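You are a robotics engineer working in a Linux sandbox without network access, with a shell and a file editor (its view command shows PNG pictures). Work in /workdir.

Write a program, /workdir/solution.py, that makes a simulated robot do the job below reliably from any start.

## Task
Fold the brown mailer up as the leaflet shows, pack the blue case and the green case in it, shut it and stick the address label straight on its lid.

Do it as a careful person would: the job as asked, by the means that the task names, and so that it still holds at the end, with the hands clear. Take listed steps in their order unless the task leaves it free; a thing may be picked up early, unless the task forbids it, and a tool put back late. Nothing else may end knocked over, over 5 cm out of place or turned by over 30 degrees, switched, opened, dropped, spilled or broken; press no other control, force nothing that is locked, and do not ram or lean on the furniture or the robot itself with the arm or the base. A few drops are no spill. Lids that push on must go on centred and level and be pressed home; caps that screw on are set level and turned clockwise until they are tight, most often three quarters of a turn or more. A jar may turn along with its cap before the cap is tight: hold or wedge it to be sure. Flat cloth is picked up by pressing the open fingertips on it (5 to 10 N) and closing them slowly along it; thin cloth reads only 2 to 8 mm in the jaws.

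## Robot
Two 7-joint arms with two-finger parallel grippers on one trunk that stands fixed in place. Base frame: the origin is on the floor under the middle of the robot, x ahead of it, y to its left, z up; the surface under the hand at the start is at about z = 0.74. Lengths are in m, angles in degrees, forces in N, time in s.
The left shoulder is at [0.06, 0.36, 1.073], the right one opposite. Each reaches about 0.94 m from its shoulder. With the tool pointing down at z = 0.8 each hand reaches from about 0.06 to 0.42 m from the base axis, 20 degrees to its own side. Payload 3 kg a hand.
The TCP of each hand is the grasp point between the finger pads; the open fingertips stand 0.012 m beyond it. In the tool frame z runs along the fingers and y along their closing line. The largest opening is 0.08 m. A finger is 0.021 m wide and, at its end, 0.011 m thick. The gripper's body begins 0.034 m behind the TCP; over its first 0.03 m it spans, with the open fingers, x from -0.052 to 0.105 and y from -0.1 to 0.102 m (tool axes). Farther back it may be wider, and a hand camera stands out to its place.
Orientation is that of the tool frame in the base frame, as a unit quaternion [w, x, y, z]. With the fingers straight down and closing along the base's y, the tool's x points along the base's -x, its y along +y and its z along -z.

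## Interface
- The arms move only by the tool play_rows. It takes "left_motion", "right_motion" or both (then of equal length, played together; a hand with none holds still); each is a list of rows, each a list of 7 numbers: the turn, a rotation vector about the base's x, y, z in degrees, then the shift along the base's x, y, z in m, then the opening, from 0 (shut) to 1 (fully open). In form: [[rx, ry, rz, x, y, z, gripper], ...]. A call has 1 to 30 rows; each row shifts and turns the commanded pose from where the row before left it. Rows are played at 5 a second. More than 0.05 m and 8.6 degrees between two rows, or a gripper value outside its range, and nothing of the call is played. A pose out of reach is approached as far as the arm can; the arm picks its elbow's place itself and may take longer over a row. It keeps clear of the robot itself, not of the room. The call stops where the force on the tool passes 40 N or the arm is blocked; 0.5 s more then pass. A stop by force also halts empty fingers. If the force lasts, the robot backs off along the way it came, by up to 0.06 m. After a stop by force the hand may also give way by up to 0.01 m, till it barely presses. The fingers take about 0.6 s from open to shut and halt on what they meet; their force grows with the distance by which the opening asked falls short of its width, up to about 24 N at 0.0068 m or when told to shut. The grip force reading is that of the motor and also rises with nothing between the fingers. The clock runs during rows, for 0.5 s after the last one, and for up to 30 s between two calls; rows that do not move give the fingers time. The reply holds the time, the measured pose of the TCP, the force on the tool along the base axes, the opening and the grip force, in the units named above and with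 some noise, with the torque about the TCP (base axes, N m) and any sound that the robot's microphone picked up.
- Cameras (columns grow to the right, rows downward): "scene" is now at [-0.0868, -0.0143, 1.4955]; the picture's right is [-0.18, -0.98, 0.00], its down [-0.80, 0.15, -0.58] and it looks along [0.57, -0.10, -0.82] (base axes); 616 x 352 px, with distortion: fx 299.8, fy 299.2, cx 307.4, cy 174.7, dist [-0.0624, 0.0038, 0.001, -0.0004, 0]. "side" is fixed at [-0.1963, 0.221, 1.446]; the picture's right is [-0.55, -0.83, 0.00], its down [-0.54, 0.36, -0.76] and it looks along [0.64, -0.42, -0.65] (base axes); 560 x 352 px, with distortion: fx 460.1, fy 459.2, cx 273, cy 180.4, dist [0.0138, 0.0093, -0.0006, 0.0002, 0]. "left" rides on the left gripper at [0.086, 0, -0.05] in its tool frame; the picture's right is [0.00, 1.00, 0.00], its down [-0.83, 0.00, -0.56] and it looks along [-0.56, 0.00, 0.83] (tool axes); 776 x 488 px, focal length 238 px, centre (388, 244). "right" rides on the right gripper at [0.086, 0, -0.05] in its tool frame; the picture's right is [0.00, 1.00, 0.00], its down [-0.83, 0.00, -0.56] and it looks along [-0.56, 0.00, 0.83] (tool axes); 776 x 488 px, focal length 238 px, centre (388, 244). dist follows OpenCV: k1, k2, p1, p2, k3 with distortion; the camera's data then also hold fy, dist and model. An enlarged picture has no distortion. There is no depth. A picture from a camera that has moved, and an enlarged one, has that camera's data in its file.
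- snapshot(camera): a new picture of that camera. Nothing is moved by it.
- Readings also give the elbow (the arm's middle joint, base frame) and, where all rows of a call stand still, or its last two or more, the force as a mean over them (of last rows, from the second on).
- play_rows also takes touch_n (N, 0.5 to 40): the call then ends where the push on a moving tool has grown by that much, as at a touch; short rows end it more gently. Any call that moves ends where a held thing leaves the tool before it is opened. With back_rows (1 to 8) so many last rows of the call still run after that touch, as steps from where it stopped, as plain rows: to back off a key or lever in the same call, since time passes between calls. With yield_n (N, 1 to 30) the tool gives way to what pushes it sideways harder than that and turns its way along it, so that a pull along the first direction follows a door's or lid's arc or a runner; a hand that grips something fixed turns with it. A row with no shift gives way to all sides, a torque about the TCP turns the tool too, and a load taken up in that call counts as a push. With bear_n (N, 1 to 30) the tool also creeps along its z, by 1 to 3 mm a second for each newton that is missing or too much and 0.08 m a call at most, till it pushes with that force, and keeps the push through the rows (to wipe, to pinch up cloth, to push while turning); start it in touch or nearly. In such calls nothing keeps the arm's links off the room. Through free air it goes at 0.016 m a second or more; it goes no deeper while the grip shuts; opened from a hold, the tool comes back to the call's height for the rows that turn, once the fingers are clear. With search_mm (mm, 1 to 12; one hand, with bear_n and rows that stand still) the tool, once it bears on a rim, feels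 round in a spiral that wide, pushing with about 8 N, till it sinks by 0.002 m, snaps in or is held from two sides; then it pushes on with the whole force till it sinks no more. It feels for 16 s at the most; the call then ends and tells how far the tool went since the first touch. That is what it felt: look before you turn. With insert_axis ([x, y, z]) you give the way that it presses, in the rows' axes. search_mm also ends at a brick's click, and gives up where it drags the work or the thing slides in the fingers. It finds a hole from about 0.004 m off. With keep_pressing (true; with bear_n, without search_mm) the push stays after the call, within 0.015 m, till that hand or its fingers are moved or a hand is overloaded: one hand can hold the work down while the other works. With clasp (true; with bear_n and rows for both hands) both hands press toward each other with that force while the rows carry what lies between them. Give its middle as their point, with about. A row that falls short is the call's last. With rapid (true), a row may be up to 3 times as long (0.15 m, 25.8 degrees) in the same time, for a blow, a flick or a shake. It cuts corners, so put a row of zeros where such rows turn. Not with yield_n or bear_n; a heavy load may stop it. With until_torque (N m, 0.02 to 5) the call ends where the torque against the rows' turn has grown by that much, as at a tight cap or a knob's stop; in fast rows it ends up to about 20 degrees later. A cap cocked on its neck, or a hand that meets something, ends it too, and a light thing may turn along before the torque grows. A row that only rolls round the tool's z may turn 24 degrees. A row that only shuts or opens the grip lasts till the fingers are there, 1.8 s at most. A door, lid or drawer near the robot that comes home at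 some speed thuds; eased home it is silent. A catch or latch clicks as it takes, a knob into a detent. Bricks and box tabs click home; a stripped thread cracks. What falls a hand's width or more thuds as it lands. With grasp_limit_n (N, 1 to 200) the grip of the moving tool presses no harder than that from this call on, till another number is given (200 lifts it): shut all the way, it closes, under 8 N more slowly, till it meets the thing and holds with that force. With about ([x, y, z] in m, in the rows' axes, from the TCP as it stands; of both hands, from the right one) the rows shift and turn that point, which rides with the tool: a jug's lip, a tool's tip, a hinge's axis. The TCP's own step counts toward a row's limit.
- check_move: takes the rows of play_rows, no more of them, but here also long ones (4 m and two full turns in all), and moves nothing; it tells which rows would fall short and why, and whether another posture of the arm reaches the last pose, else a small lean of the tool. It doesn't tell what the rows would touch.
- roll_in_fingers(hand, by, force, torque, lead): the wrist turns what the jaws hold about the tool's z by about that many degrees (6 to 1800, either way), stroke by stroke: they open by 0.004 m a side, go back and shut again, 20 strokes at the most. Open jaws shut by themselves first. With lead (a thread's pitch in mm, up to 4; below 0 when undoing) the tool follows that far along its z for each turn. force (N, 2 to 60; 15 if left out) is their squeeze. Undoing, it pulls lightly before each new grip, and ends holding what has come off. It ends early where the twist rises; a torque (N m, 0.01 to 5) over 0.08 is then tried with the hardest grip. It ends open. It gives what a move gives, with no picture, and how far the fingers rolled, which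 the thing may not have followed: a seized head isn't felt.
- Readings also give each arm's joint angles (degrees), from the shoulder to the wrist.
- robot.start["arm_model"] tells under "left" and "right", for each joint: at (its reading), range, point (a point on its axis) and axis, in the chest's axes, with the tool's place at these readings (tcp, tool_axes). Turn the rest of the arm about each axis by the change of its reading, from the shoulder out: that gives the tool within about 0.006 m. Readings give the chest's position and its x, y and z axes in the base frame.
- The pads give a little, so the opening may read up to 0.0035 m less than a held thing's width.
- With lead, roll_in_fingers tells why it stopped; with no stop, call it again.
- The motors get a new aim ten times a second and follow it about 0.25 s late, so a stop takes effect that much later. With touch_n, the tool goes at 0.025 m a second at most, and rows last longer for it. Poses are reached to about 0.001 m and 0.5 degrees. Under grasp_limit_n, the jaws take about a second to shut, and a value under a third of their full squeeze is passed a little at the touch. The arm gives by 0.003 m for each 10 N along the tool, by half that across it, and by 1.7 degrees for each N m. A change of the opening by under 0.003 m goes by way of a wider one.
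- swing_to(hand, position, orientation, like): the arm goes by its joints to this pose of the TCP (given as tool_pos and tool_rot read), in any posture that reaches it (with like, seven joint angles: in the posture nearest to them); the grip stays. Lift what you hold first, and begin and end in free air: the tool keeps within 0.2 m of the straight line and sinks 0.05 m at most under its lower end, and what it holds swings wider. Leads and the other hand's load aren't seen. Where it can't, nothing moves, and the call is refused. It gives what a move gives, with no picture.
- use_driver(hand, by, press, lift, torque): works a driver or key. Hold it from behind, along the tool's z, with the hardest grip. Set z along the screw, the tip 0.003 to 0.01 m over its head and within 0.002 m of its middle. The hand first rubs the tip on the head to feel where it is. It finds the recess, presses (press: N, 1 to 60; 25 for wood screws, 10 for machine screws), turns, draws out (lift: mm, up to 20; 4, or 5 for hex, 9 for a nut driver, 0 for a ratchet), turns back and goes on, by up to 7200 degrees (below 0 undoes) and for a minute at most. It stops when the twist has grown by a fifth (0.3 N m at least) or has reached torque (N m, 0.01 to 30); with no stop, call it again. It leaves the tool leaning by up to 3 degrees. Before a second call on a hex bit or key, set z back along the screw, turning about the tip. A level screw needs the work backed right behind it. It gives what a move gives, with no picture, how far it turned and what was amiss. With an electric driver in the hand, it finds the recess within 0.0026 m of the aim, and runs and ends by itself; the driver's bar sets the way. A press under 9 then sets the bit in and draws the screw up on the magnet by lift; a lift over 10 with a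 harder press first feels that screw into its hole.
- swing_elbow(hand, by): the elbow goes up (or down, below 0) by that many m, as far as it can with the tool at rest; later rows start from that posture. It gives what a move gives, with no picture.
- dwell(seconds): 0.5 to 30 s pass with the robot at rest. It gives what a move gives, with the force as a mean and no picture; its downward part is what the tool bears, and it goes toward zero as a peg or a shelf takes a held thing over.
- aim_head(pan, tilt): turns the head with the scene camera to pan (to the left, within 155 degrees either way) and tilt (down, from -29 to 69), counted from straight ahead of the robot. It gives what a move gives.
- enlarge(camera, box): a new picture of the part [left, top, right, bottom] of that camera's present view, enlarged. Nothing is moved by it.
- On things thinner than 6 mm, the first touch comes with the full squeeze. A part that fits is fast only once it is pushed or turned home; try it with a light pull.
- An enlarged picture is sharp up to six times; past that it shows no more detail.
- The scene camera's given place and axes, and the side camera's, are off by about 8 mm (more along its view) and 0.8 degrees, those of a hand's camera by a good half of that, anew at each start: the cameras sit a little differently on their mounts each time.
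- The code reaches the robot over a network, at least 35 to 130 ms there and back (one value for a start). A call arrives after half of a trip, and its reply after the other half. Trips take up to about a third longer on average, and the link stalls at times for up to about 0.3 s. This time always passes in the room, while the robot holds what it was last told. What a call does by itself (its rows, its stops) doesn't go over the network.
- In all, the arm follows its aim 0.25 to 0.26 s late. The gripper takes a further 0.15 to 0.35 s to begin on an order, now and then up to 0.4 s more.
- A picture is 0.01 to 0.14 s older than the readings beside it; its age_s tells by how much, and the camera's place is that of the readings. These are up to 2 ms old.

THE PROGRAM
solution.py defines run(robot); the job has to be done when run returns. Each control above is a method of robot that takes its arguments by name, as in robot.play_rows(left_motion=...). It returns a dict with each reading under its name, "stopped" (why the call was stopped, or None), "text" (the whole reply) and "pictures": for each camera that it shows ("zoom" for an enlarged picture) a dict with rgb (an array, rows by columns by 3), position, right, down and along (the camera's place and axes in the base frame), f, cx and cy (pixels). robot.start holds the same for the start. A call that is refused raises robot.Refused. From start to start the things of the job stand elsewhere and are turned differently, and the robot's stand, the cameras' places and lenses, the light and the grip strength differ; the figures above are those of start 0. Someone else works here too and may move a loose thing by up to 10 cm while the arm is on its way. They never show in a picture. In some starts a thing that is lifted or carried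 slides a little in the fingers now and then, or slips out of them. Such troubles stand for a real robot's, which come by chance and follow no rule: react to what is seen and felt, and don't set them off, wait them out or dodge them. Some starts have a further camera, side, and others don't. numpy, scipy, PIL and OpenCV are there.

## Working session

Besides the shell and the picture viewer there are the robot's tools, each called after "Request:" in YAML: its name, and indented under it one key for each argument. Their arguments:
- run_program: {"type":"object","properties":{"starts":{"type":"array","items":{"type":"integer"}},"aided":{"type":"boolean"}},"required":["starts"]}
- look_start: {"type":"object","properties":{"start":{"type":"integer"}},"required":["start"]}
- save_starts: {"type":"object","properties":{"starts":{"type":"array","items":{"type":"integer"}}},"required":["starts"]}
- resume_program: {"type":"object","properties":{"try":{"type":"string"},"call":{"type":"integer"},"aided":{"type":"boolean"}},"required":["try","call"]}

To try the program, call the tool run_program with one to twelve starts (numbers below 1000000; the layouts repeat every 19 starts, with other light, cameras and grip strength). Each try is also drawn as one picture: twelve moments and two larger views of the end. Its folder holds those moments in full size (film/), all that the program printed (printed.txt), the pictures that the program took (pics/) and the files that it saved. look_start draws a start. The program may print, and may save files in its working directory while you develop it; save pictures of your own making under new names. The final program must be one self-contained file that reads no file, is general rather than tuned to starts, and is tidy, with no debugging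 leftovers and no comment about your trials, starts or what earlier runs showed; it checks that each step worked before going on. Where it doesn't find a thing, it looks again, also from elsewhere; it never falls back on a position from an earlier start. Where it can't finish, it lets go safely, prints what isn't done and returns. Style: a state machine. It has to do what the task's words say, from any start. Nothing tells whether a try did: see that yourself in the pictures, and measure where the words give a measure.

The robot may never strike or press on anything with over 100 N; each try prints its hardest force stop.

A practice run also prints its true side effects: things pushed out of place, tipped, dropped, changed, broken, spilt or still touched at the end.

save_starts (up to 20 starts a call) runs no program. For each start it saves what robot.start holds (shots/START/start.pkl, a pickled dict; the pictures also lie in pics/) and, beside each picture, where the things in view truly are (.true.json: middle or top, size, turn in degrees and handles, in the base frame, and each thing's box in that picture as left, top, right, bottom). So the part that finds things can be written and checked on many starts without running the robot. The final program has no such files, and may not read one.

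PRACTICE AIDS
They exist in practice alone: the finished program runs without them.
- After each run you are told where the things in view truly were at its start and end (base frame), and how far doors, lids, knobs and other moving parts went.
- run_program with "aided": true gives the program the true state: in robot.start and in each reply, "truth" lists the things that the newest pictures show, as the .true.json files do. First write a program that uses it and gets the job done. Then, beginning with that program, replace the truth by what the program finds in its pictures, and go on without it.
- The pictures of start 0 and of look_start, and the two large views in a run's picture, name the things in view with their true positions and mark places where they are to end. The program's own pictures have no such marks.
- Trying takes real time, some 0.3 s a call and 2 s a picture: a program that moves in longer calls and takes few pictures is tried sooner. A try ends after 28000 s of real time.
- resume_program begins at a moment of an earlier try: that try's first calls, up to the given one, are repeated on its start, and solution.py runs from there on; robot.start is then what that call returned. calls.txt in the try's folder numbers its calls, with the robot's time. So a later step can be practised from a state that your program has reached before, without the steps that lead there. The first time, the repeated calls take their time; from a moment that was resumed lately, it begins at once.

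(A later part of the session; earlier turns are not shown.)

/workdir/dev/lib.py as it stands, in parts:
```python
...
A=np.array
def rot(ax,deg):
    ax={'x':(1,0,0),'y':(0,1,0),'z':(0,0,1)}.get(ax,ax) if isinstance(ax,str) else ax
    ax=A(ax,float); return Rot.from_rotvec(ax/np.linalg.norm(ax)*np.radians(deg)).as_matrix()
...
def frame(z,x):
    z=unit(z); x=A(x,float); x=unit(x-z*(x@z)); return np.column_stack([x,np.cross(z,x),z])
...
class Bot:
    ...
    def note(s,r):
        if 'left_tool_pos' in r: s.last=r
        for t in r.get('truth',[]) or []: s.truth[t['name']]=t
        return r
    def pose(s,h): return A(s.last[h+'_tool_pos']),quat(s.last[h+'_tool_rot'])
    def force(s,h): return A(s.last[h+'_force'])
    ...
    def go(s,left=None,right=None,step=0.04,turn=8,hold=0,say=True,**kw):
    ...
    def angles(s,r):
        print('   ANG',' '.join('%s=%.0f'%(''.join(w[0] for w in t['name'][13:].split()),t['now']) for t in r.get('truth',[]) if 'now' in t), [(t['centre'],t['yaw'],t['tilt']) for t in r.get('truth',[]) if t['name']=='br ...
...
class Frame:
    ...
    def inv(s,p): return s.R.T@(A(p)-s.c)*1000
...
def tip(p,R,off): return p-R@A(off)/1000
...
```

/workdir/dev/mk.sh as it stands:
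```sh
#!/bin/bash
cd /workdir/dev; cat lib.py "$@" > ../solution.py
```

```bash
cd /workdir; grep -l arm_model runs/*/printed.txt; head -c 2500 runs/002_start4/printed.txt; echo; cat > dev/ortho.py <<'E'
import pickle,json,cv2,numpy as np,sys
def proj(c,P):
    d=P-np.array(c['position']); z=d@np.array(c['along']); x=d@np.array(c['right'])/z; y=d@np.array(c['down'])/z
    k=c.get('dist')
    if k is not None:
        r2=x*x+y*y; m=1+k[0]*r2+k[1]*r2*r2
        x,y=x*m+2*k[2]*x*y+k[3]*(r2+2*x*x),y*m+k[2]*(r2+2*y*y)+2*k[3]*x*y
    return c['f']*x+c['cx'],c.get('fy',c['f'])*y+c['cy']
out=[]
for s in range(19):
    st=pickle.load(open(f'/workdir/shots/{s}/start.pkl','rb')); c=st['pictures']['scene']
    X,Y=np.meshgrid(np.arange(1.05,0.1,-0.003),np.arange(0.5,-0.7,-0.003),indexing='ij')
    u,v=proj(c,np.stack([X,Y,0*X+0.74],-1))
    im=cv2.remap(c['rgb'][...,::-1].copy(),u.astype('f4'),v.astype('f4'),cv2.INTER_LINEAR)
    im=np.clip(255*(im/np.percentile(im,99))**0.8,0,255).astype('u1')
    for x in(0.3,0.5,0.7,0.9):
        for y in (0.4,0.2,0,-0.2,-0.4,-0.6): cv2.circle(im,(int((0.5-y)/0.003),int((1.05-x)/0.003)),2,(0,0,255) if y else (0,255,255),-1)
    cv2.putText(im,str(s),(3,18),0,0.7,(0,255,255),2); out.append(im)
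out.append(out[0]*0)
cv2.imwrite('/tmp/m.png',np.vstack([np.hstack(out[i:i+5]) for i in range(0,20,5)]))
E
python dev/ortho.py
```

```text
runs/002_start4/printed.txt
['stopped', 'text', 'clock', 'left_tool_pos', 'left_tool_rot', 'left_force', 'left_ft_torque', 'left_gripper_width', 'left_gripper_force', 'left_joint angles', 'left_elbow', 'right_tool_pos', 'right_tool_rot', 'right_force', 'right_ft_torque', 'right_gripper_width', 'right_gripper_force', 'right_joint angles', 'right_elbow', 'chest position', 'chest axes', 'head pan, tilt', 'truth', 'pictures', 'arm_model']
{'left': {'at': [20.43, -3.72, 5.09, 125.94, 0.39, 57.77, 25.32], 'range': [[-164.0, 164.0], [-99.0, 99.0], [-164.0, 164.0], [6.0, 174.0], [-164.0, 164.0], [-33.0, 179.0], [-209.0, 119.0]], 'point': [[0.06, 0.36, 0.0], [0.06, 0.36, 0.0], [0.0408, 0.3672, 0.3153], [0.1151, 0.3317, 0.3207], [0.4483, 0.1735, 0.1856], [0.4483, 0.1735, 0.1856], [0.5278, 0.1359, 0.0786]], 'axis': [[0.0, 0.0, -1.0], [0.3491, 0.9371, 0.0], [0.0608, -0.0227, -0.9979], [0.4307, 0.9025, 0.0058], [-0.7647, 0.3615, 0.5334], [0.4274, 0.9041, 0.0], [0.0, 0.0, 1.0]], 'slides': [False, False, False, False, False, False, False], 'tcp': [0.5278, 0.1359, -0.0214], 'tool_axes': [[-1.0, -0.0003, 0.0], [-0.0003, 1.0, 0.0], [0.0, 0.0, -1.0]]}, 'right': {'at': [3.0, -0.87, 0.99, 130.07, 0.02, 50.8, 3.96], 'range': [[-164.0, 164.0], [-99.0, 99.0], [-164.0, 164.0], [6.0, 174.0], [-164.0, 164.0], [-33.0, 179.0], [-209.0, 119.0]], 'point': [[0.06, -0.36, 0.0], [0.06, -0.36, 0.0], [0.0552, -0.3603, 0.316], [0.1375, -0.3545, 0.3172], [0.4864, -0.3302, 0.1385], [0.4864, -0.3302, 0.1385], [0.5742, -0.3241, 0.0315]], 'axis': [[0.0, 0.0, 1.0], [-0.0524, 0.9986, 0.0], [-0.0152, -0.0008, 0.9999], [-0.0696, 0.9976, -0.0003], [0.7731, 0.0538, -0.632], [-0.0694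, 0.9976, 0.0], [0.0001, 0.0, -1.0]], 'slides': [False, False, False, False, False, False, False], 'tcp': [0.5742, -0.3241, -0.0685], 'tool_axes': [[-1.0, -0.0003, -0.0001], [-0.0003, 1.0, 0.0], [0.0001, 0.0, -1.0]]}}
['Refused', 'start']
clock: 2.4
left_tool_pos: [0.526, 0.3353, 1.0523]
left_tool_rot: [0.0, 0.0, 1.0, 0.001]
left_force: [0.1, 0.8, -0.6]
left_ft_torque: [0.01, 0.02, 0.02]
left_gripper_width: 0.0802
left_gripper_force: 0.0
left_joint angles: [10.1, -12.7, -6.9, 135.7, -1.8, 57.0, 4.4]
left_elbow: [0.0723, 0.3711, 1.4003]
right_tool_pos: [0.5738, -0.4244, 1.0048]
right_tool_rot: [0.001, 0.0, 1.0, -0.001]
right_force: [-0.5, 0.4, -0.5]
right_ft_torque: [0.0, 0.01, 0.0]
right_gripper_width: 0.0799
right_gripper_force: 0.1
right_joint angles: [-2.5, -0.6, -4.6, 129.7, -0.1, 50.9, -7.0]
right_elbow: [0.1373, -0.3681, 1.3888]
left joints allow 
```

View /tmp/m.png

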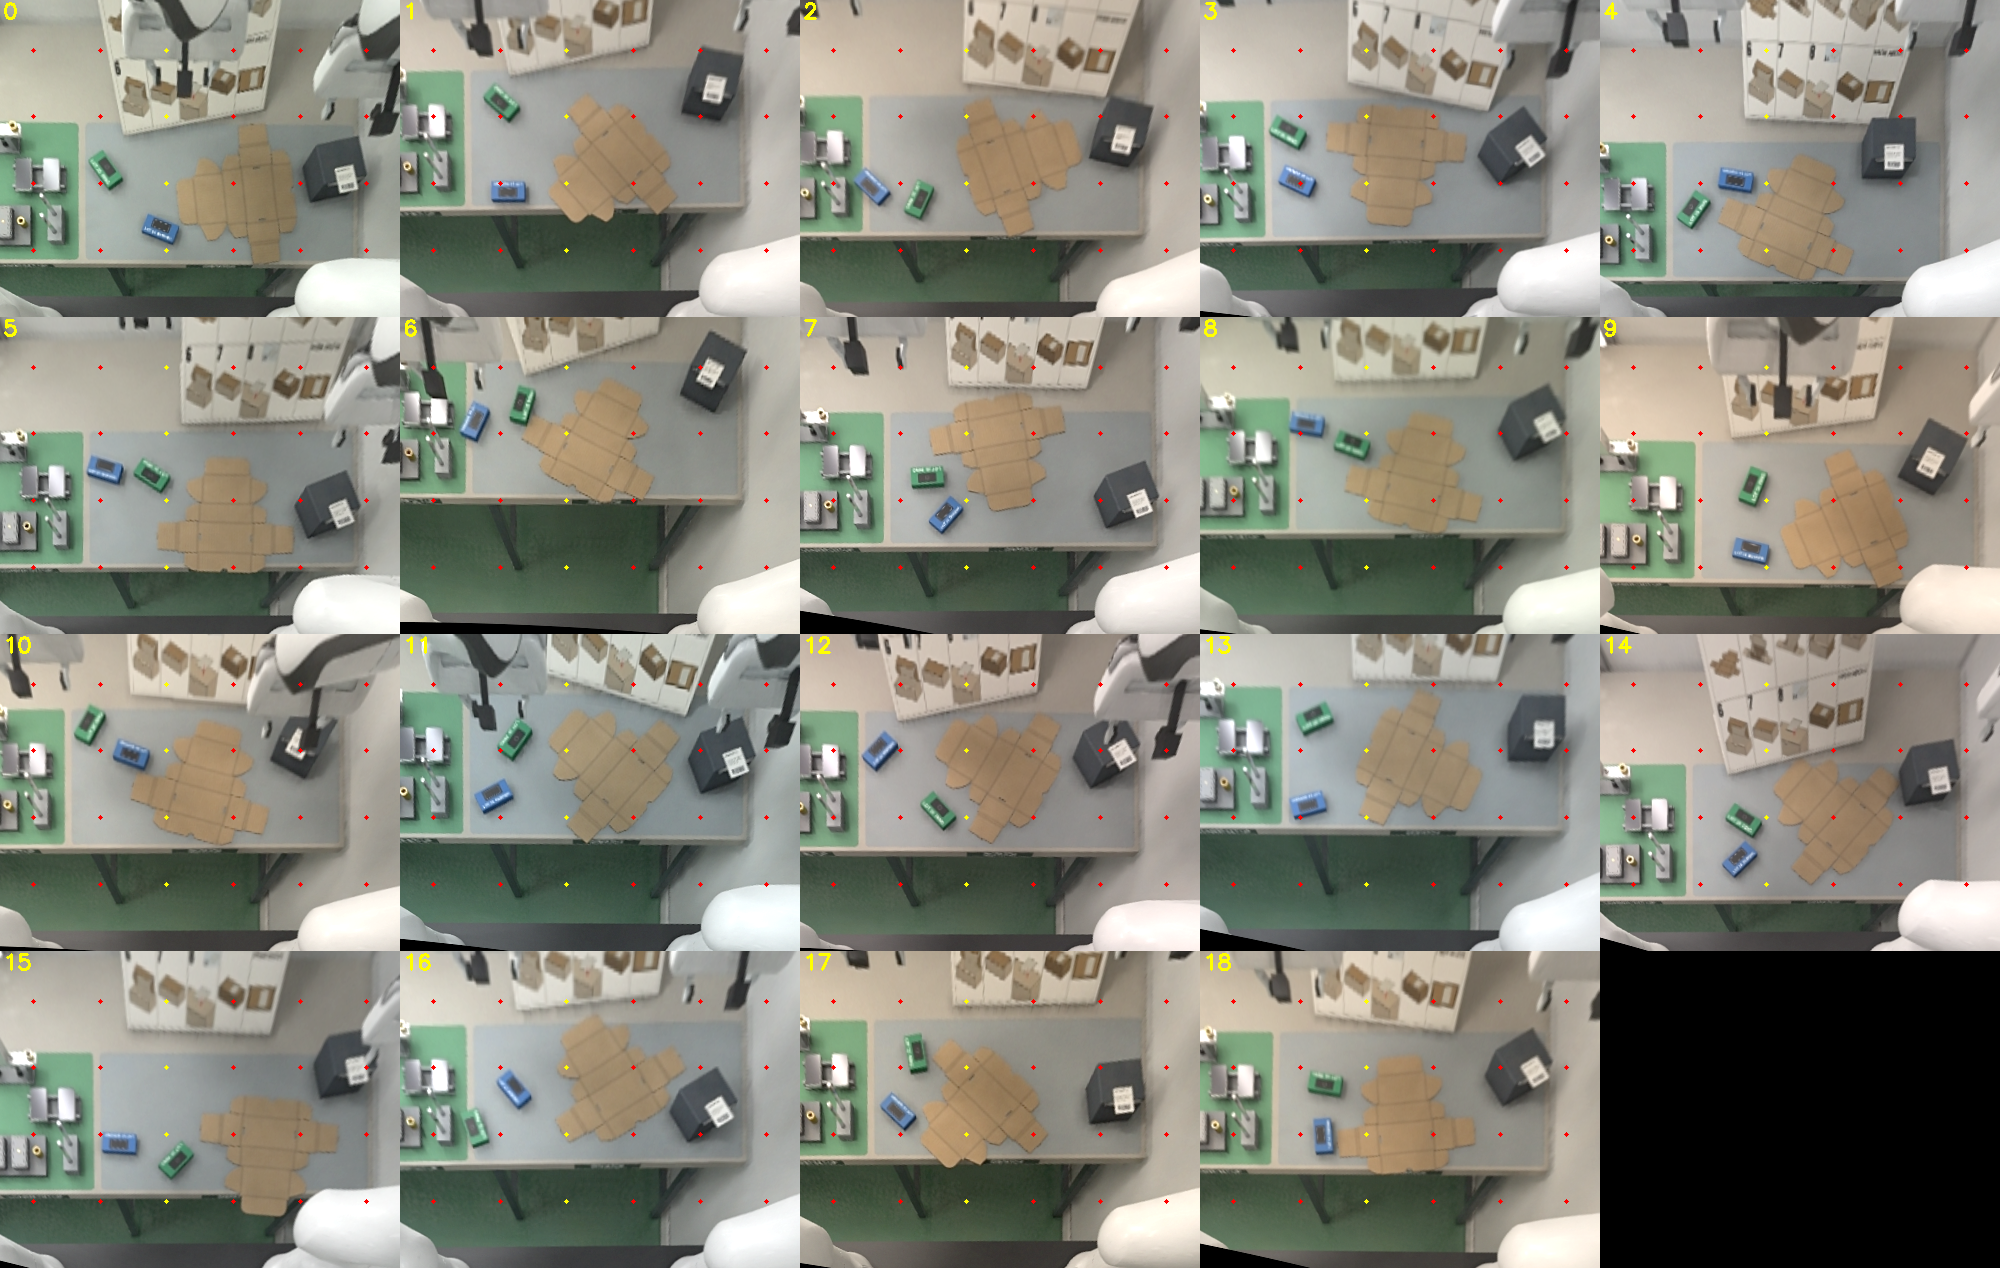

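```bash
cd /workdir; cat >> dev/lib.py <<'E'
def mframe2(b):
    T=b.truth; l=A(T['brown mailer left inner wall']['centre']); r=A(T['brown mailer right inner wall']['centre']); d=r-l
    return Frame((l+r+A(T['brown mailer']['centre']))/3,np.degrees(np.arctan2(d[1],d[0])))
def ang(b,cam='right'):
    r=b.note(b.r.snapshot(camera=cam)); b.angles(r); return {t['name'][13:]:t['now'] for t in r.get('truth',[]) if 'now' in t}
E
cat > dev/e6.py <<'E'
def main(robot):
    b=Bot(robot); M=mframe2(b); print(M.c,M.yaw)
    RL=M.R@rot('y',-10)@frame([0,0,-1],[-1,0,0])
    RR=M.R@rot('x',3)@frame([0,0,-1],[1,0,0]); sg=np.sign(RR[:,1]@M.R[:,1]); off=[0,-40*sg,12]
    b.go(left=[(tip(M(-175,0,100),RL,[0,0,12]),RL,0.65),(tip(M(-175,0,10),RL,[0,0,12]),)],right=[(tip(M(35,-111,100),RR,off),RR,1),(tip(M(35,-111,8),RR,off),)],hold=2)
    b.go(left=(tip(M(-175,0,-1.5),RL,[0,0,12]),),step=0.004,hold=4)
    b.go(right=(tip(M(35,-111,-5),RR,off),),step=0.002,touch_n=4)
    p=b.pose('right')[0]; F=b.force('right'); print('table',M.inv(p+RR@A(off)/1000))
    r=b.go(right=(p+[0,0,0.0003*F[2]+0.0002],),hold=5); z0=M.inv(b.cmd['right'][0]+RR@A(off)/1000)[2]
    b.go(right=(b.cmd['right'][0]+M.R@[0,0.014,0],),step=0.001,touch_n=4)
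    b.go(right=(None,),hold=6)
    q=M.inv(b.cmd['right'][0]+RR@A(off)/1000); print('edge',q,M.R.T@b.force('right'))
    L=-45.6-q[1]
    def P(th):
        t=np.radians(th); sink=np.interp(th,[0,15,60,90],[0,0,6,12])
        return (tip(M(35,-45.6-L*np.cos(t)-1.5*np.sin(t),q[2]+58*np.sin(t)-sink),RR,off),RR)
    last=0
    for th in (5,10,15,20,30,45,60,75,90,60,40,20):
        b.go(right=[P(t) for t in np.linspace(last,th,4)[1:]],step=0.004,hold=1,say=False); last=th
        r=robot.dwell(seconds=1.5); b.note(r); F=M.R.T@b.force('right'); c=M.inv(b.pose('right')[0]+RR@A(off)/1000)
        print('th',th,'F',F.round(2),'tip',c.round(1),'FL',(M.R.T@b.force('left')).round(1),'TL',(M.R.T@A(r['left_ft_torque'])).round(2),'TR',(M.R.T@A(r['right_ft_torque'])).round(3)); ang(b)
E
dev/mk.sh e6.py
```

```text
(no output)
```

Request:
run_program:
  starts: [8]
  aided: true

```text
start 8: the program ran to its end; ended at 65 s after 42 calls; force stops 0; side effects: order box left inner is still touched; picture: runs/013_start8/film.png
truly, at the start (base frame, m): brown mailer middle [0.528, -0.121, 0.741], turned -104.0 degrees; case middle [0.734, 0.2, 0.748], turned 80.0 degrees; brown mailer inside top [0.532, -0.122, 0.743], turned -104.0 degrees; case middle [0.669, 0.064, 0.748], turned -111.0 degrees; address label middle [0.65, -0.473, 0.815], turned -63.0 degrees; brown mailer left inner wall middle [0.571, 0.051, 0.741], turned to -0.0 degrees (shut 90.0, open 0.0); guide pin middle [0.54, 0.315, 0.792], turned -90.0 degrees; brown mailer left wall top middle [0.563, 0.02, 0.741], turned to -0.0 degrees (shut 90.0, open 0.0); small black plate middle [0.655, 0.325, 0.76], turned -90.0 degrees; guide pin middle [0.49, 0.315, 0.792], turned -90.0 degrees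; brown mailer left outer wall middle [0.555, -0.011, 0.741], turned to -0.0 degrees (shut 90.0, open 0.0); brown mailer left back ear middle [0.623, -0.042, 0.741], turned to 0.0 degrees (shut 90.0, open 0.0); pin block middle [0.515, 0.315, 0.752], turned -90.0 degrees; brown mailer right inner wall middle [0.486, -0.292, 0.741], turned to -0.0 degrees (shut 90.0, open 0.0); brown mailer right wall top middle [0.494, -0.261, 0.741], turned to -0.0 degrees (shut 90.0, open 0.0); brown mailer right back ear middle [0.575, -0.235, 0.741], turned to 0.0 degrees (shut 90.0, open 0.0)
truly, at the end (base frame, m): brown mailer middle [0.53, -0.121, 0.741], turned -104.0 degrees; case middle [0.734, 0.2, 0.748], turned 80.0 degrees; brown mailer inside top [0.534, -0.122, 0.743], turned -104.0 degrees; case middle [0.669, 0.064, 0.748], turned -111.0 degrees; address label middle [0.65, -0.473, 0.815], turned -63.0 degrees; brown mailer left inner wall middle [0.572, 0.05, 0.741], turned to 0.0 degrees (shut 90.0, open 0.0); brown mailer left wall top middle [0.564, 0.02, 0.742], turned to -0.0 degrees (shut 90.0, open 0.0); brown mailer front wall middle [0.458, -0.103, 0.741], turned to 0.0 degrees (shut 90.0, open 0.0); brown mailer left outer wall middle [0.557, -0.012, 0.742], turned to 0.0 degrees (shut 90.0, open 0.0); brown mailer right front ear middle [0.436, -0.2, 0.742], turned to 0.0 degrees (shut 90.0, open 0.0); brown mailer right outer wall middle [0.503, -0.23, 0.742], turned to 0.0 degrees (shut 90.0, open 0.0); brown mailer left front ear middle [0.483, -0.007, 0.742], turned to 0.0 degrees (shut 90.0, open 0.0); brown mailer left back ear middle [0.624, -0.042, 0.741], turned to 0.0 degrees (shut 90.0, open 0.0); brown mailer right wall top middle [0.496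, -0.262, 0.742], turned to -0.0 degrees (shut 90.0, open 0.0); brown mailer back wall middle [0.603, -0.139, 0.741], turned to -0.0 degrees (shut 90.0, open 0.0); brown mailer right back ear middle [0.577, -0.235, 0.742], turned to 0.0 degrees (shut 90.0, open 0.0)
truly, parts that move: brown mailer left inner wall turns from 90 (shut) to 0 (open) degrees: -0 at the start, -0 to -0 on the way, -0 at the end; brown mailer left wall top turns from 90 (shut) to 0 (open) degrees: -0 at the start, -0 to -0 on the way, -0 at the end; brown mailer left outer wall turns from 90 (shut) to 0 (open) degrees: -0 at the start, -0 to -0 on the way, -0 at the end; brown mailer left back ear turns from 90 (shut) to 0 (open) degrees: 0 at the start, 0 to 0 on the way, 0 at the end; brown mailer right inner wall turns from 90 (shut) to 0 (open) degrees: -0 at the start, -0 to -0 on the way, -0 at the end; brown mailer right wall top turns from 90 (shut) to 0 (open) degrees: -0 at the start, -0 to -0 on the way, -0 at the end; brown mailer right back ear turns from 90 (shut) to 0 (open) degrees: 0 at the start, 0 to 0 on the way, 0 at the end; brown mailer front wall turns from 90 (shut) to 0 (open) degrees: 0 at the start, 0 to 0 on the way, 0 at the end
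0. ] FL [0.  0.6 0.2] TL [ 0.01  0.04 -0.05] TR [ 0.012 -0.007  0.02 ]
   ANG liw=0 lwt=-0 fw=0 low=0 rfe=0 row=0 lbe=-0 lfe=-0 rwt=-0 bw=-0 rbe=0 [([0.53, -0.121, 0.742], -104.0, 0)]
th 15 F [ 0.15 -0.17  0.6 ] tip [ 35.3 -99.5  14.2] FL [ 1.2 -0.1 -0.4] TL [-0.04  0.03 -0.01] TR [ 0.024 -0.015  0.02 ]
   ANG liw=0 lwt=-0 fw=0 low=0 rfe=0 row=0 lbe=-0 lfe=-0 rwt=-0 bw=-0 rbe=0 [([0.53, -0.121, 0.742], -104.0, 0)]
th 20 F [ 0.07 -0.29 -0.4 ] tip [ 34.7 -97.9  19.2] FL [-0.4 -0.6  0.1] TL [ 0.02  0.   -0.01] TR [-0.017 -0.015  0.01 ]
   ANG liw=0 lwt=-0 fw=0 low=0 rfe=0 row=0 lbe=0 lfe=-0 rwt=-0 bw=-0 rbe=0 [([0.53, -0.121, 0.742], -104.0, 0)]
th 30 F [0.44 0.31 0.5 ] tip [ 34.3 -95.3  27.5] FL [ 0.4 -0.6  0.1] TL [ 0.02 -0.01 -0.01] TR [ 0.012 -0.007 -0.01 ]
   ANG liw=0 lwt=-0 fw=0 low=0 rfe=0 row=0 lbe=0 lfe=-0 rwt=-0 bw=-0 rbe=0 [([0.53, -0.121, 0.741], -104.0, 0)]
th 45 F [ 0.61  0.46 -0.2 ] tip [ 35.3 -85.9  37.4] FL [-1.   1.   0.7] TL [0.   0.   0.01] TR [0.019 0.005 0.01 ]
   ANG liw=0 lwt=-0 fw=0 low=0 rfe=0 row=0 lbe=0 lfe=-0 rwt=-0 bw=-0 rbe=0 [([0.53, -0.121, 0.741], -104.0, 0)]
th 60 F [-0.02  0.1   0.4 ] tip [ 34.7 -74.6  44.8] FL [-0.2  0.   1. ] TL [-0.01 -0.03 -0.03] TR [-0.029 -0.007  0.02 ]
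   ANG liw=0 lwt=-0 low=0 fw=0 rfe=0 row=0 lbe=0 lfe=-0 rwt=-0 bw=-0 rbe=0 [([0.53, -0.121, 0.741], -104.0, 0)]
th 75 F [-0.27 -0.17  0.3 ] tip [ 33.8 -61.3  47.6] FL [ 0.1 -0.2  0.4] TL [-0.01  0.02 -0.03] TR [-0.002  0.051 -0.02 ]
   ANG liw=0 lwt=-0 low=0 fw=0 row=0 rfe=0 lfe=-0 lbe=0 bw=-0 rwt=-0 rbe=0 [([0.53, -0.121, 0.741], -104.0, 0)]
th 90 F [-0.17  0.27  0.6 ] tip [ 35.  -46.   46.9] FL [0.2 0.7 0.2] TL [ 0.03 -0.   -0.02] TR [-0.015 -0.024  0.02 ]
   ANG liw=0 lwt=-0 low=0 fw=0 row=0 lfe=-0 lbe=0 bw=-0 rfe=0 rbe=0 rwt=-0 [([0.53, -0.121, 0.741], -104.0, 0)]
th 60 F [-0.22  0.05  0.9 ] tip [ 35.1 -75.5  44.7] FL [-0.4  0.1  0. ] TL [-0.03 -0.01  0.  ] TR [ 0.019 -0.036  0.02 ]
   ANG liw=0 lwt=-0 low=0 fw=0 rfe=0 row=0 lfe=0 lbe=0 rwt=-0 bw=-0 rbe=0 [([0.53, -0.121, 0.741], -104.0, 0)]
th 40 F [-0.46 -0.22 -0.7 ] tip [ 35.5 -87.9  35.1] FL [-0.3 -0.5  0.8] TL [-0.03  0.01  0.04] TR [ 0.012 -0.007 -0.02 ]
   ANG liw=0 lwt=-0 fw=0 low=0 rfe=0 row=0 lfe=0 lbe=0 rwt=-0 bw=-0 rbe=0 [([0.53, -0.121, 0.741], -104.0, 0)]
th 20 F [ 0.44  0.31 -1.3 ] tip [ 33.9 -96.8  19.8] FL [ 0.3 -0.4 -0.1] TL [-0.02  0.03  0.  ] TR [-0.01  -0.002 -0.02 ]
   ANG liw=0 lwt=-0 fw=0 low=0 rfe=0 row=0 lfe=0 lbe=0 rwt=-0 bw=-0 rbe=0 [([0.53, -0.121, 0.741], -104.0, 0)]
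```

```bash
cd /workdir; head -16 runs/013*/printed.txt | cut -c1-330
```

```text
[ 0.5283 -0.1207  0.74  ] -103.91827016962209
t=4.5 l p[0.5697 0.0508 0.7616] e[-1.2 -0.4 -0.2] a0.4 F[ 0.1 -0.4  0. ] w0.0520 | r p[ 0.4504 -0.1379  0.7613] e[ 0.1 -0.5 -0.8] a0.2 F[ 0.5 -0.2 -0.2] w0.0802 
t=6.6 l p[0.5728 0.0492 0.7567] e[ 1.9 -2.   6.4] a0.5 F[-1.2  3.4 11.5] w0.0520 
t=8.5 r p[ 0.4508 -0.1378  0.7532] e[ 0.5 -0.4  4.1] a0.2 F[-0.1  0.4  0.3] w0.0802 ['stopped in row 6 (right hand): the force on the tool changed by as much as was asked; the commanded pose now l']
table [  35.28   -110.4529   -0.877 ]
t=10.3 r p[ 0.4508 -0.1377  0.7533] e[ 0.   0.1 -0.2] a0.0 F[ 0.2 -0.7  0. ] w0.0802 
t=13.2 r p[ 0.4592 -0.1398  0.7537] e[-5.2  1.4  0.2] a0.0 F[-0.3 -0.2  0.7] w0.0802 ['stopped in row 11 (right hand): the force on the tool changed by as much as was asked; the commanded pose now ']
t=15.2 r p[ 0.4592 -0.1398  0.7536] e[ 0.   0.  -0.1] a0.2 F[-0.2 -0.4  2.4] w0.0802 
edge [  35.2007 -101.8184   -0.377 ] [ 0.4364 -0.0979  2.4   ]
th 5 F [-0.61  0.37 -0.7 ] tip [  34.9 -101.6    5.2] FL [0.1 0.2 0.9] TL [-0.03 -0.01 -0.01] TR [0.019 0.005 0.04 ]
   ANG liw=0 lwt=-0 fw=0 low=0 rfe=0 row=0 lbe=-0 lfe=0 rwt=-0 bw=-0 rbe=0 [([0.53, -0.121, 0.742], -104.0, 0)]
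th 10 F [-0.48  0.29  0.  ] tip [  33.6 -101.8   10. ] FL [0.  0.6 0.2] TL [ 0.01  0.04 -0.05] TR [ 0.012 -0.007  0.02 ]
   ANG liw=0 lwt=-0 fw=0 low=0 rfe=0 row=0 lbe=-0 lfe=-0 rwt=-0 bw=-0 rbe=0 [([0.53, -0.121, 0.742], -104.0, 0)]
th 15 F [ 0.15 -0.17  0.6 ] tip [ 35.3 -99.5  14.2] FL [ 1.2 -0.1 -0.4] TL [-0.04  0.03 -0.01] TR [ 0.024 -0.015  0.02 ]
   ANG liw=0 lwt=-0 fw=0 low=0 rfe=0 row=0 lbe=-0 lfe=-0 rwt=-0 bw=-0 rbe=0 [([0.53, -0.121, 0.742], -104.0, 0)]
th 20 F [ 0.07 -0.29 -0.4 ] tip [ 34.7 -97.9  19.2] FL [-0.4 -0.6  0.1] TL [ 0.02  0.   -0.01] TR [-0.017 -0.015  0.01 ]
```

```bash
cd /workdir; python - <<'E'
s=open('dev/e6.py').read()
s=s.replace("b.go(left=(tip(M(-175,0,-1.5),RL,[0,0,12]),),step=0.004,hold=4)","b.go(left=(tip(M(-175,0,4),RL,[0,0,12]),),step=0.004,say=False); b.go(left=(None,),hold=6,bear_n=20,keep_pressing=True)")
s=s.replace("b.go(right=(None,),hold=6)","b.go(right=(b.cmd['right'][0]+M.R@[0,0.003,0],),hold=4); print(b.force('left'))")
open('dev/e6.py','w').write(s)
E
dev/mk.sh e6.py
```

```text
(no output)
```

Request:
run_program:
  starts: [8]
  aided: true

```text
start 8: the program ran to its end; ended at 64 s after 43 calls; force stops 0; side effects: order box left inner is still touched; picture: runs/014_start8/film.png
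truly, at the start (base frame, m): brown mailer middle [0.528, -0.121, 0.741], turned -104.0 degrees; case middle [0.734, 0.2, 0.748], turned 80.0 degrees; brown mailer inside top [0.532, -0.122, 0.743], turned -104.0 degrees; case middle [0.669, 0.064, 0.748], turned -111.0 degrees; address label middle [0.65, -0.473, 0.815], turned -63.0 degrees; brown mailer left inner wall middle [0.571, 0.051, 0.741], turned to -0.0 degrees (shut 90.0, open 0.0); guide pin middle [0.54, 0.315, 0.792], turned -90.0 degrees; brown mailer left wall top middle [0.563, 0.02, 0.741], turned to -0.0 degrees (shut 90.0, open 0.0); small black plate middle [0.655, 0.325, 0.76], turned -90.0 degrees; guide pin middle [0.49, 0.315, 0.792], turned -90.0 degrees; brown mailer left outer wall middle [0.555, -0.011, 0.741], turned to -0.0 degrees (shut 90.0, open 0.0); brown mailer left back ear middle [0.623, -0.042, 0.741], turned to 0.0 degrees (shut 90.0, open 0.0); pin block middle [0.515, 0.315, 0.752], turned -90.0 degrees; brown mailer right inner wall middle [0.486, -0.292, 0.741], turned to -0.0 degrees (shut 90.0, open 0.0); brown mailer right wall top middle [0.494, -0.261, 0.741], turned to -0.0 degrees (shut 90.0, open 0.0); brown mailer right back ear middle [0.575, -0.235, 0.741], turned to 0.0 degrees (shut 90.0, open 0.0)
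truly, at the end (base frame, m): brown mailer middle [0.529, -0.121, 0.742], turned -104.0 degrees; case middle [0.734, 0.2, 0.748], turned 80.0 degrees; brown mailer inside top [0.533, -0.122, 0.743], turned -104.0 degrees; case middle [0.669, 0.064, 0.748], turned -111.0 degrees; address label middle [0.65, -0.473, 0.815], turned -63.0 degrees; brown mailer left inner wall middle [0.572, 0.05, 0.741], turned to 0.1 degrees (shut 90.0, open 0.0); brown mailer left wall top middle [0.564, 0.019, 0.741], turned to -0.1 degrees (shut 90.0, open 0.0); brown mailer front wall middle [0.457, -0.104, 0.742], turned to 0.0 degrees (shut 90.0, open 0.0); brown mailer left outer wall middle [0.556, -0.012, 0.741], turned to -0.0 degrees (shut 90.0, open 0.0); brown mailer right front ear middle [0.434, -0.2, 0.742], turned to 0.0 degrees (shut 90.0, open 0.0); brown mailer right outer wall middle [0.502, -0.231, 0.742], turned to 0.0 degrees (shut 90.0, open 0.0); brown mailer left back ear middle [0.624, -0.042, 0.742], turned to -0.0 degrees (shut 90.0, open 0.0); brown mailer left front ear middle [0.482, -0.007, 0.742], turned to -0.0 degrees (shut 90.0, open 0.0); brown mailer right wall top middle [0.494, -0.262, 0.742], turned to -0.0 degrees (shut 90.0, open 0.0); brown mailer back wall middle [0.602, -0.139, 0.742], turned to -0.0 degrees (shut 90.0, open 0.0); brown mailer right back ear middle [0.576, -0.236, 0.742], turned to 0.0 degrees (shut 90.0, open 0.0)
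truly, parts that move: brown mailer left inner wall turns from 90 (shut) to 0 (open) degrees: -0 at the start, -0 to 0.1 on the way, 0.1 at the end; brown mailer left wall top turns from 90 (shut) to 0 (open) degrees: -0 at the start, -0 to -0 on the way, -0 at the end; brown mailer left outer wall turns from 90 (shut) to 0 (open) degrees: -0 at the start, -0 to -0 on the way, -0 at the end; brown mailer left back ear turns from 90 (shut) to 0 (open) degrees: 0 at the start, 0 to 0 on the way, 0 at the end; brown mailer right inner wall turns from 90 (shut) to 0 (open) degrees: -0 at the start, -0 to -0 on the way, -0 at the end; brown mailer right wall top turns from 90 (shut) to 0 (open) degrees: -0 at the start, -0 to -0 on the way, -0 at the end; brown mailer right back ear turns from 90 (shut) to 0 (open) degrees: 0 at the start, 0 to 0 on the way, 0 at the end; brown mailer front wall turns from 90 (shut) to 0 (open) degrees: 0 at the start, 0 to 0 on the way, 0 at the end
.23  0.04] TR [-0.005 -0.022 -0.03 ]
   ANG liw=0 lwt=-0 fw=0 low=-0 rfe=0 row=0 lbe=-0 lfe=-0 rwt=-0 bw=-0 rbe=0 [([0.529, -0.121, 0.742], -104.0, 0)]
th 15 F [ 0.61  0.05 -0.5 ] tip [  34.2 -105.7   14.6] FL [-3.9 -4.9 19.7] TL [-0.24  0.19 -0.02] TR [0. 0. 0.]
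   ANG liw=0 lwt=-0 fw=0 low=-0 rfe=0 lbe=-0 row=0 lfe=-0 rwt=-0 bw=-0 rbe=0 [([0.529, -0.121, 0.742], -104.0, 0)]
th 20 F [-0.12  0.07 -0.1 ] tip [  34.2 -104.2   19.6] FL [-2.7 -4.3 20.7] TL [-0.22  0.23 -0.02] TR [-0.01  -0.002 -0.02 ]
   ANG liw=0 lwt=-0 fw=0 low=-0 rfe=0 lbe=-0 lfe=-0 row=0 rwt=-0 bw=-0 rbe=0 [([0.529, -0.121, 0.742], -104.0, 0)]
th 30 F [-0.46 -1.04 -0.4 ] tip [ 34.8 -99.4  27.4] FL [-3.5 -4.5 19.8] TL [-0.28  0.19  0.  ] TR [-0.015  0.017  0.   ]
   ANG liw=0 lwt=-0 fw=0 low=-0 rfe=0 row=0 lbe=-0 lfe=-0 rwt=-0 bw=-0 rbe=0 [([0.529, -0.121, 0.742], -104.0, 0)]
th 45 F [ 0.61 -0.37  1.7 ] tip [ 35.2 -91.6  37.8] FL [-3.7 -3.6 19.6] TL [-0.22  0.17  0.01] TR [0.022 0.036 0.02 ]
   ANG liw=0 lwt=-0 fw=0 low=-0 rfe=0 row=0 lbe=-0 lfe=-0 rwt=-0 bw=-0 rbe=0 [([0.529, -0.121, 0.742], -104.0, 0)]
th 60 F [ 0.19 -0.36 -0.5 ] tip [ 35.5 -78.8  44.2] FL [-2.8 -5.4 20.6] TL [-0.21  0.22 -0.02] TR [ 0.017  0.015 -0.01 ]
   ANG liw=0 lwt=-0 low=-0 fw=0 rfe=0 row=0 lbe=-0 lfe=-0 rwt=-0 bw=-0 rbe=0 [([0.529, -0.121, 0.742], -104.0, 0)]
th 75 F [ 0.46 -0.19 -0.1 ] tip [ 34.6 -64.1  48.1] FL [-2.8 -4.7 19.3] TL [-0.21  0.22  0.03] TR [ 0.039  0.01  -0.01 ]
   ANG liw=0 lwt=-0 low=-0 fw=0 rfe=0 row=0 lbe=-0 lfe=-0 bw=-0 rwt=-0 rbe=0 [([0.529, -0.121, 0.742], -104.0, 0)]
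th 90 F [ 0.63 -0.46 -0.2 ] tip [ 34.3 -48.   47.1] FL [-2.1 -4.7 19.8] TL [-0.2   0.19 -0.01] TR [ 0.    0.   -0.01]
   ANG liw=0 lwt=-0 low=-0 fw=0 row=0 lbe=-0 lfe=-0 bw=-0 rfe=0 rbe=0 rwt=-0 [([0.529, -0.121, 0.742], -104.0, 0)]
th 60 F [0.22 0.78 0.4 ] tip [ 34.1 -78.1  44.6] FL [-2.9 -4.3 20.3] TL [-0.23  0.2  -0.04] TR [-0.017 -0.015  0.03 ]
   ANG liw=0 lwt=-0 low=-0 fw=0 rfe=0 row=0 lbe=-0 lfe=-0 rwt=-0 bw=-0 rbe=0 [([0.529, -0.121, 0.742], -104.0, 0)]
th 40 F [ 0.61 -0.37 -0.2 ] tip [ 33.9 -92.6  35.3] FL [-3.1 -4.  19.1] TL [-0.2   0.21 -0.02] TR [-0.029 -0.007  0.01 ]
   ANG liw=0 lwt=-0 fw=0 low=-0 rfe=0 row=0 lbe=-0 lfe=-0 rwt=-0 bw=-0 rbe=0 [([0.529, -0.121, 0.742], -104.0, 0)]
th 20 F [-0.1  -0.02  0.1 ] tip [  34.5 -104.    19.7] FL [-3.1 -3.7 20.6] TL [-0.23  0.21  0.03] TR [-0.002 -0.032  0.02 ]
   ANG liw=0 lwt=-0 fw=0 low=-0 rfe=0 row=0 lbe=-0 lfe=-0 rwt=-0 bw=-0 rbe=0 [([0.529, -0.121, 0.742], -104.0, 0)]
```

```bash
cd /workdir; head -17 runs/014*/printed.txt | cut -c1-230
```

```text
[ 0.5283 -0.1207  0.74  ] -103.91827016962209
t=4.5 l p[0.5697 0.0508 0.7616] e[-1.2 -0.4 -0.2] a0.4 F[ 0.1 -0.4  0. ] w0.0520 | r p[ 0.4504 -0.1379  0.7613] e[ 0.1 -0.5 -0.8] a0.2 F[ 0.5 -0.2 -0.2] w0.0802 
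t=7.6 l p[0.5726 0.0491 0.7566] e[ 1.7 -2.1  0.8] a0.6 F[-4.7  5.4 20.4] w0.0521 
t=9.5 r p[ 0.4511 -0.1376  0.7546] e[ 0.8 -0.2  5.5] a0.2 F[ 0.   0.1 -0.7] w0.0802 ['stopped in row 6 (right hand): the force on the tool changed by as much as was asked; the commanded pose now l']
table [  35.0137 -110.2098    0.523 ]
t=11.4 r p[ 0.4511 -0.1375  0.7548] e[0.  0.1 0.2] a0.0 F[ 0.3 -0.8 -0.1] w0.0802 
t=12.6 r p[ 0.4513 -0.1377  0.7545] e[-13.4   3.3  -0.1] a0.2 F[-0.3  0.4  2.4] w0.0802 ['stopped in row 3 (right hand): the force on the tool changed by as much as was asked; the commanded pose now l']
t=14.2 r p[ 0.4525 -0.1377  0.7531] e[-1.7  0.7 -1.4] a0.3 F[-1.9  0.7  2.9] w0.0802 
[-4.2  4.7 19.6]
edge [  35.0626 -106.9916    0.423 ] [-0.2224 -2.0126  2.9   ]
th 5 F [ 0.   0.  -0.4] tip [  35.8 -106.8    6.5] FL [-3.4 -5.2 20.3] TL [-0.25  0.22  0.02] TR [-0.039 -0.01   0.01 ]
   ANG liw=0 lwt=-0 fw=0 low=-0 rfe=0 row=0 lbe=-0 lfe=-0 rwt=-0 bw=-0 rbe=0 [([0.529, -0.121, 0.742], -104.0, 0)]
th 10 F [-0.17 -0.15 -0.7 ] tip [  34.2 -106.    10.4] FL [-4.2 -5.6 19.4] TL [-0.21  0.23  0.04] TR [-0.005 -0.022 -0.03 ]
   ANG liw=0 lwt=-0 fw=0 low=-0 rfe=0 row=0 lbe=-0 lfe=-0 rwt=-0 bw=-0 rbe=0 [([0.529, -0.121, 0.742], -104.0, 0)]
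th 15 F [ 0.61  0.05 -0.5 ] tip [  34.2 -105.7   14.6] FL [-3.9 -4.9 19.7] TL [-0.24  0.19 -0.02] TR [0. 0. 0.]
   ANG liw=0 lwt=-0 fw=0 low=-0 rfe=0 lbe=-0 row=0 lfe=-0 rwt=-0 bw=-0 rbe=0 [([0.529, -0.121, 0.742], -104.0, 0)]
th 20 F [-0.12  0.07 -0.1 ] tip [  34.2 -104.2   19.6] FL [-2.7 -4.3 20.7] TL [-0.22  0.23 -0.02] TR [-0.01  -0.002 -0.02 ]
```

```bash
cd /workdir; cat > dev/e7.py <<'E'
def ang(b,cam='right',keys=None):
    r=b.note(b.r.snapshot(camera=cam)); T={''.join(w[0] for w in t['name'][13:].split()):t['now'] for t in r.get('truth',[]) if 'now' in t}
    print('   ANG',{k:v for k,v in T.items() if abs(v)>0.25},[(t['centre'],t['yaw'],t['tilt']) for t in r.get('truth',[]) if t['name']=='brown mailer'])
def pinchlift(b,M,h,E,u,cam,S=8,N=16,top=36,width=1):
    E=A([*E,0.]);u=A([*u,0.]); ax=np.cross([0,0,1],u)
    R0=M.R@frame([0,0,-1],[*cam,0]); sg=np.sign(R0[:,1]@(M.R@u))
    R=rot(M.R@ax,-1.5)@R0; off=[0,-40*width*sg,12]
    b.go(**{h:[(tip(M(*(E-5*u+[0,0,80])),R,off),R,width),(tip(M(*(E-5*u+[0,0,3])),R,off),)]},say=False,grasp_limit_n=S)
    r=b.go(**{h:(None,)},hold=5,bear_n=N); print(M.R.T@r[h+'_ft_torque'])
    r=b.go(**{h:(None,None,0)},hold=4,bear_n=N); print(M.R.T@r[h+'_ft_torque'],r[h+'_gripper_force'])
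    p,R=b.cmd[h]; w=b.last[h+'_gripper_width']*500
    piv=p+R@A([0,(w+11)*sg,12])/1000
    way=[(piv+rot(M.R@ax,f)@(p-piv),rot(M.R@ax,f)@R) for f in np.arange(3,top+1,3)]
    r=b.go(**{h:way},bear_n=N); ang(b,h)
    w=b.last[h+'_gripper_width']
    b.go(**{h:[(b.cmd[h][0]+[0,0,0.002],None,min(1,(w+0.004)/0.08)),(b.cmd[h][0]+[0,0,0.004],),(b.cmd[h][0]+[0,0,0.05]-0.02*(M.R@u),)]},grasp_limit_n=200); ang(b,h)
def main(robot):
    b=Bot(robot); M=Frame([0.52,-0.103],-76)
    b.go(left=(b.cmd['left'][0]+[0,0,0.12],),right=(b.cmd['right'][0]+[-0.02,0,0.12],),say=False)
    RL=M.R@rot('y',-10)@frame([0,0,-1],[-1,0,0])
    RR=M.R@frame([0,0,-1],[1,0,0])
    b.go(left=[(tip(M(-175,0,130),RL,[0,0,12]),RL,0.65),(tip(M(-175,0,5),RL,[0,0,12]),)],right=[(tip(M(35,-25,130),RR,[0,0,12]),RR,0),(tip(M(35,-25,45),RR,[0,0,12]),)],hold=2)
    b.go(left=(None,),hold=6,bear_n=20,keep_pressing=True)
    sg=np.sign(RR[:,1]@M.R[:,1])
    def P(th,side,L=45):
        t=np.radians(th); d=1.5*side
        return (tip(M(35,-45.6-L*np.cos(t)+d*np.sin(t),1.5+L*np.sin(t)+d*np.cos(t)),RR,[0,-11*sg*side,12]),RR)
    ang(b)
    last=100
    for th in (60,40,20,2):
        b.go(right=[P(t,1) for t in np.linspace(last,th,6)[1:]],step=0.01,hold=2); ang(b)
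        b.go(right=[P(t,1) for t in np.linspace(th,100,4)[1:]],step=0.02,hold=2,say=False); ang(b)
    b.go(right=(b.cmd['right'][0]+[0,0,0.08],),say=False)
    pinchlift(b,M,'right',(25,242),(0,-1),(1,0))
E
dev/mk.sh e7.py
```

```text
(no output)
```

Request:
resume_program:
  try: "011_start18"
  call: 48
  aided: true

```text
start 18: the program ran to its end; ended at 170 s after 28 calls; force stops 3, the hardest at 40 N; side effects: order box left inner is still touched; picture: runs/015_start18/film.png
truly, at the start (base frame, m): brown mailer middle [0.506, -0.101, 0.742], turned -84.0 degrees; case middle [0.502, 0.146, 0.748], turned 5.0 degrees; brown mailer inside top [0.51, -0.1, 0.743], turned -84.0 degrees; case middle [0.658, 0.142, 0.748], turned 80.0 degrees; address label middle [0.629, -0.439, 0.815], turned -58.0 degrees; brown mailer left inner wall middle [0.488, 0.075, 0.742], turned to -0.0 degrees (shut 90.0, open 0.0); brown mailer left back ear middle [0.568, 0.005, 0.742], turned to 0.0 degrees (shut 90.0, open 0.0); brown mailer left wall top middle [0.491, 0.043, 0.742], turned to -0.0 degrees (shut 90.0, open 0.0); brown mailer left lid wing middle [0.642, 0.006, 0.742], turned to -0.0 degrees (shut 90.0, open 0.0); guide pin middle [0.54, 0.365, 0.792], turned -90.0 degrees; brown mailer left outer wall middle [0.494, 0.011, 0.742], turned to -0.0 degrees (shut 90.0, open 0.0); guide pin middle [0.49, 0.365, 0.792], turned -90.0 degrees; brown mailer right inner wall middle [0.523, -0.276, 0.742], turned to -0.0 degrees (shut 90.0, open 0.0); label feeder middle [0.672, -0.413, 0.777], turned -58.0 degrees; brown mailer right wall top middle [0.52, -0.245, 0.742], turned to -0.0 degrees (shut 90.0, open 0.0); small black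 plate middle [0.655, 0.375, 0.76], turned -90.0 degrees
truly, at the end (base frame, m): brown mailer middle [0.59, -0.099, 0.742], turned -72.0 degrees; case middle [0.502, 0.146, 0.748], turned 5.0 degrees; brown mailer inside top [0.593, -0.098, 0.743], turned -72.0 degrees; case middle [0.658, 0.142, 0.748], turned 80.0 degrees; address label middle [0.629, -0.439, 0.815], turned -58.0 degrees; brown mailer left inner wall middle [0.535, 0.069, 0.742], turned to 0.0 degrees (shut 90.0, open 0.0); brown mailer lid middle [0.73, -0.053, 0.742], turned to 0.2 degrees (shut 90.0, open 0.0); brown mailer left wall top middle [0.545, 0.039, 0.742], turned to -0.0 degrees (shut 90.0, open 0.0); brown mailer tuck flap middle [0.795, -0.032, 0.742], turned to 0.5 degrees (shut 90.0, open 0.0); brown mailer right lid wing middle [0.758, -0.142, 0.742], turned to 0.2 degrees (shut 90.0, open 0.0); brown mailer left front ear middle [0.499, -0.024, 0.763], turned to 0.0 degrees (shut 90.0, open 0.0); brown mailer left outer wall middle [0.555, 0.008, 0.742], turned to -0.0 degrees (shut 90.0, open 0.0); brown mailer back wall middle [0.66, -0.076, 0.742], turned to -0.2 degrees (shut 90.0, open 0.0); brown mailer right back ear middle [0.69, -0.171, 0.742], turned to 0.2 degrees (shut 90.0, open 0.0); brown mailer left lid wing middle [0.7, 0.035, 0.742], turned to 1.1 degrees (shut 90.0, open 0.0); brown mailer left back ear middle [0.628, 0.018, 0.742], turned to 0.5 degrees (shut 90.0, open 0.0)
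truly, parts that move: brown mailer left inner wall turns from 90 (shut) to 0 (open) degrees: -0 at the start, -0 to -0 on the way, -0 at the end; brown mailer left back ear turns from 90 (shut) to 0 (open) degrees: 0 at the start, 0 to 0 on the way, 0 at the end; brown mailer left wall top turns from 90 (shut) to 0 (open) degrees: -0 at the start, -0 to -0 on the way, -0 at the end; brown mailer left lid wing turns from 90 (shut) to 0 (open) degrees: -0 at the start, -0 to -0 on the way, -0 at the end; brown mailer left outer wall turns from 90 (shut) to 0 (open) degrees: -0 at the start, -0 to -0 on the way, -0 at the end; brown mailer right inner wall turns from 90 (shut) to 0 (open) degrees: -0 at the start, -0 to -0 on the way, -0 at the end; brown mailer right wall top turns from 90 (shut) to 0 (open) degrees: -0 at the start, -0 to -0 on the way, -0 at the end; brown mailer front wall turns from 90 (shut) to 0 (open) degrees: 65.9 at the start, 65.9 to 65.9 on the way, 65.9 at the end
t=135.0 l p[0.4785 0.0705 0.7558] e[ 1.3  1.7 -1. ] a0.2 F[ 0.4 -2.   1.7] w0.0519 | r p[ 0.5041 -0.1448  0.7971] e[-0.1 -1.8  0.1] a0.1 F[ 0.3 -0.6  1. ] w0.0000 ['stops so far: 2, the hardest at 40 N']
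t=137.0 l p[0.4765 0.0687 0.7555] e[-0.7 -0.1 -1.3] a0.9 F[-4.   6.  18.8] w0.0516 ['stops so far: 2, the hardest at 40 N']
   ANG {'fw': 51.5, 'lbe': 0.5} [([0.589, -0.098, 0.742], -72.0, 0)]
t=139.1 r p[ 0.4749 -0.1522  0.7931] e[ 0.6 -1.7 -0.1] a0.3 F[-0.6 -0.4  1. ] w0.0000 ['stops so far: 2, the hardest at 40 N']
   ANG {'fw': 51.5, 'lbe': 0.5} [([0.589, -0.098, 0.742], -72.0, 0)]
   ANG {'fw': 51.5, 'lbe': 0.5} [([0.589, -0.098, 0.742], -72.0, 0)]
t=142.8 r p[ 0.4622 -0.154   0.7836] e[-0.2 -0.6  0. ] a0.3 F[-0.5 -0.8  0. ] w0.0000 ['stops so far: 2, the hardest at 40 N']
   ANG {'fw': 51.5, 'lbe': 0.5} [([0.59, -0.098, 0.742], -72.0, 0)]
   ANG {'fw': 51.5, 'lbe': 0.5} [([0.59, -0.098, 0.742], -72.0, 0)]
t=147.6 r p[ 0.4544 -0.1553  0.769 ] e[ 0.   0.1 -1.3] a0.3 F[-0.3  0.   0.8] w0.0000 ['stops so far: 2, the hardest at 40 N']
   ANG {'fw': 51.5, 'lbe': 0.5} [([0.59, -0.098, 0.742], -71.0, 0)]
   ANG {'fw': 51.5, 'lbe': 0.5} [([0.59, -0.098, 0.742], -71.0, 0)]
t=152.9 r p[ 0.4518 -0.1584  0.7574] e[ 0.5 -2.2  0.8] a0.3 F[-0.1 -0.1 -0.3] w0.0000 ['stops so far: 2, the hardest at 40 N']
   ANG {'fw': 51.5, 'lbe': 0.5, 'llw': 1.2} [([0.59, -0.098, 0.742], -71.0, 0)]
   ANG {'fw': 51.6, 'lbe': 0.5} [([0.59, -0.098, 0.742], -71.0, 0)]
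t=160.5 r p[ 0.7287 -0.0766  0.7544] e[ 1.5  0.5 -1.6] a1.3 F[-6.2 -2.3 16.3] w0.0788 ['stops so far: 2, the hardest at 40 N']
[ 0.5093 -0.0239 -0.02  ]
t=167.1 r p[ 0.7331 -0.0786  0.7553] e[ 4.4 -2.   0.9] a0.1 F[ 8.6 -1.3 12. ] w0.0197 ['stops so far: 2, the hardest at 40 N']
[ 0.2668 -0.0871 -0.02  ] 3.6
t=168.5 r p[ 0.7267 -0.0785  0.7567] e[ 4.3  2.8 -8.6] a28.2 F[-0.2  0.2  2.4] w0.0024 ['stops so far: 3, the hardest at 40 N', 'stopped in row 5 (right hand): the force on the tool passed its limit at 40 N (the readings are from after the']
   ANG {'tf': 0.5, 'llw': 1.1, 'lbe': 0.5} [([0.59, -0.099, 0.742], -72.0, 0)]
t=170.0 r p[ 0.7455 -0.074   0.8062] e[-0.6 -0.3 -0.5] a0.2 F[-0.2 -0.3  0.2] w0.0060 ['stops so far: 3, the hardest at 40 N']
   ANG {'tf': 0.5, 'llw': 1.1, 'lbe': 0.5} [([0.59, -0.099, 0.742], -72.0, 0)]
```

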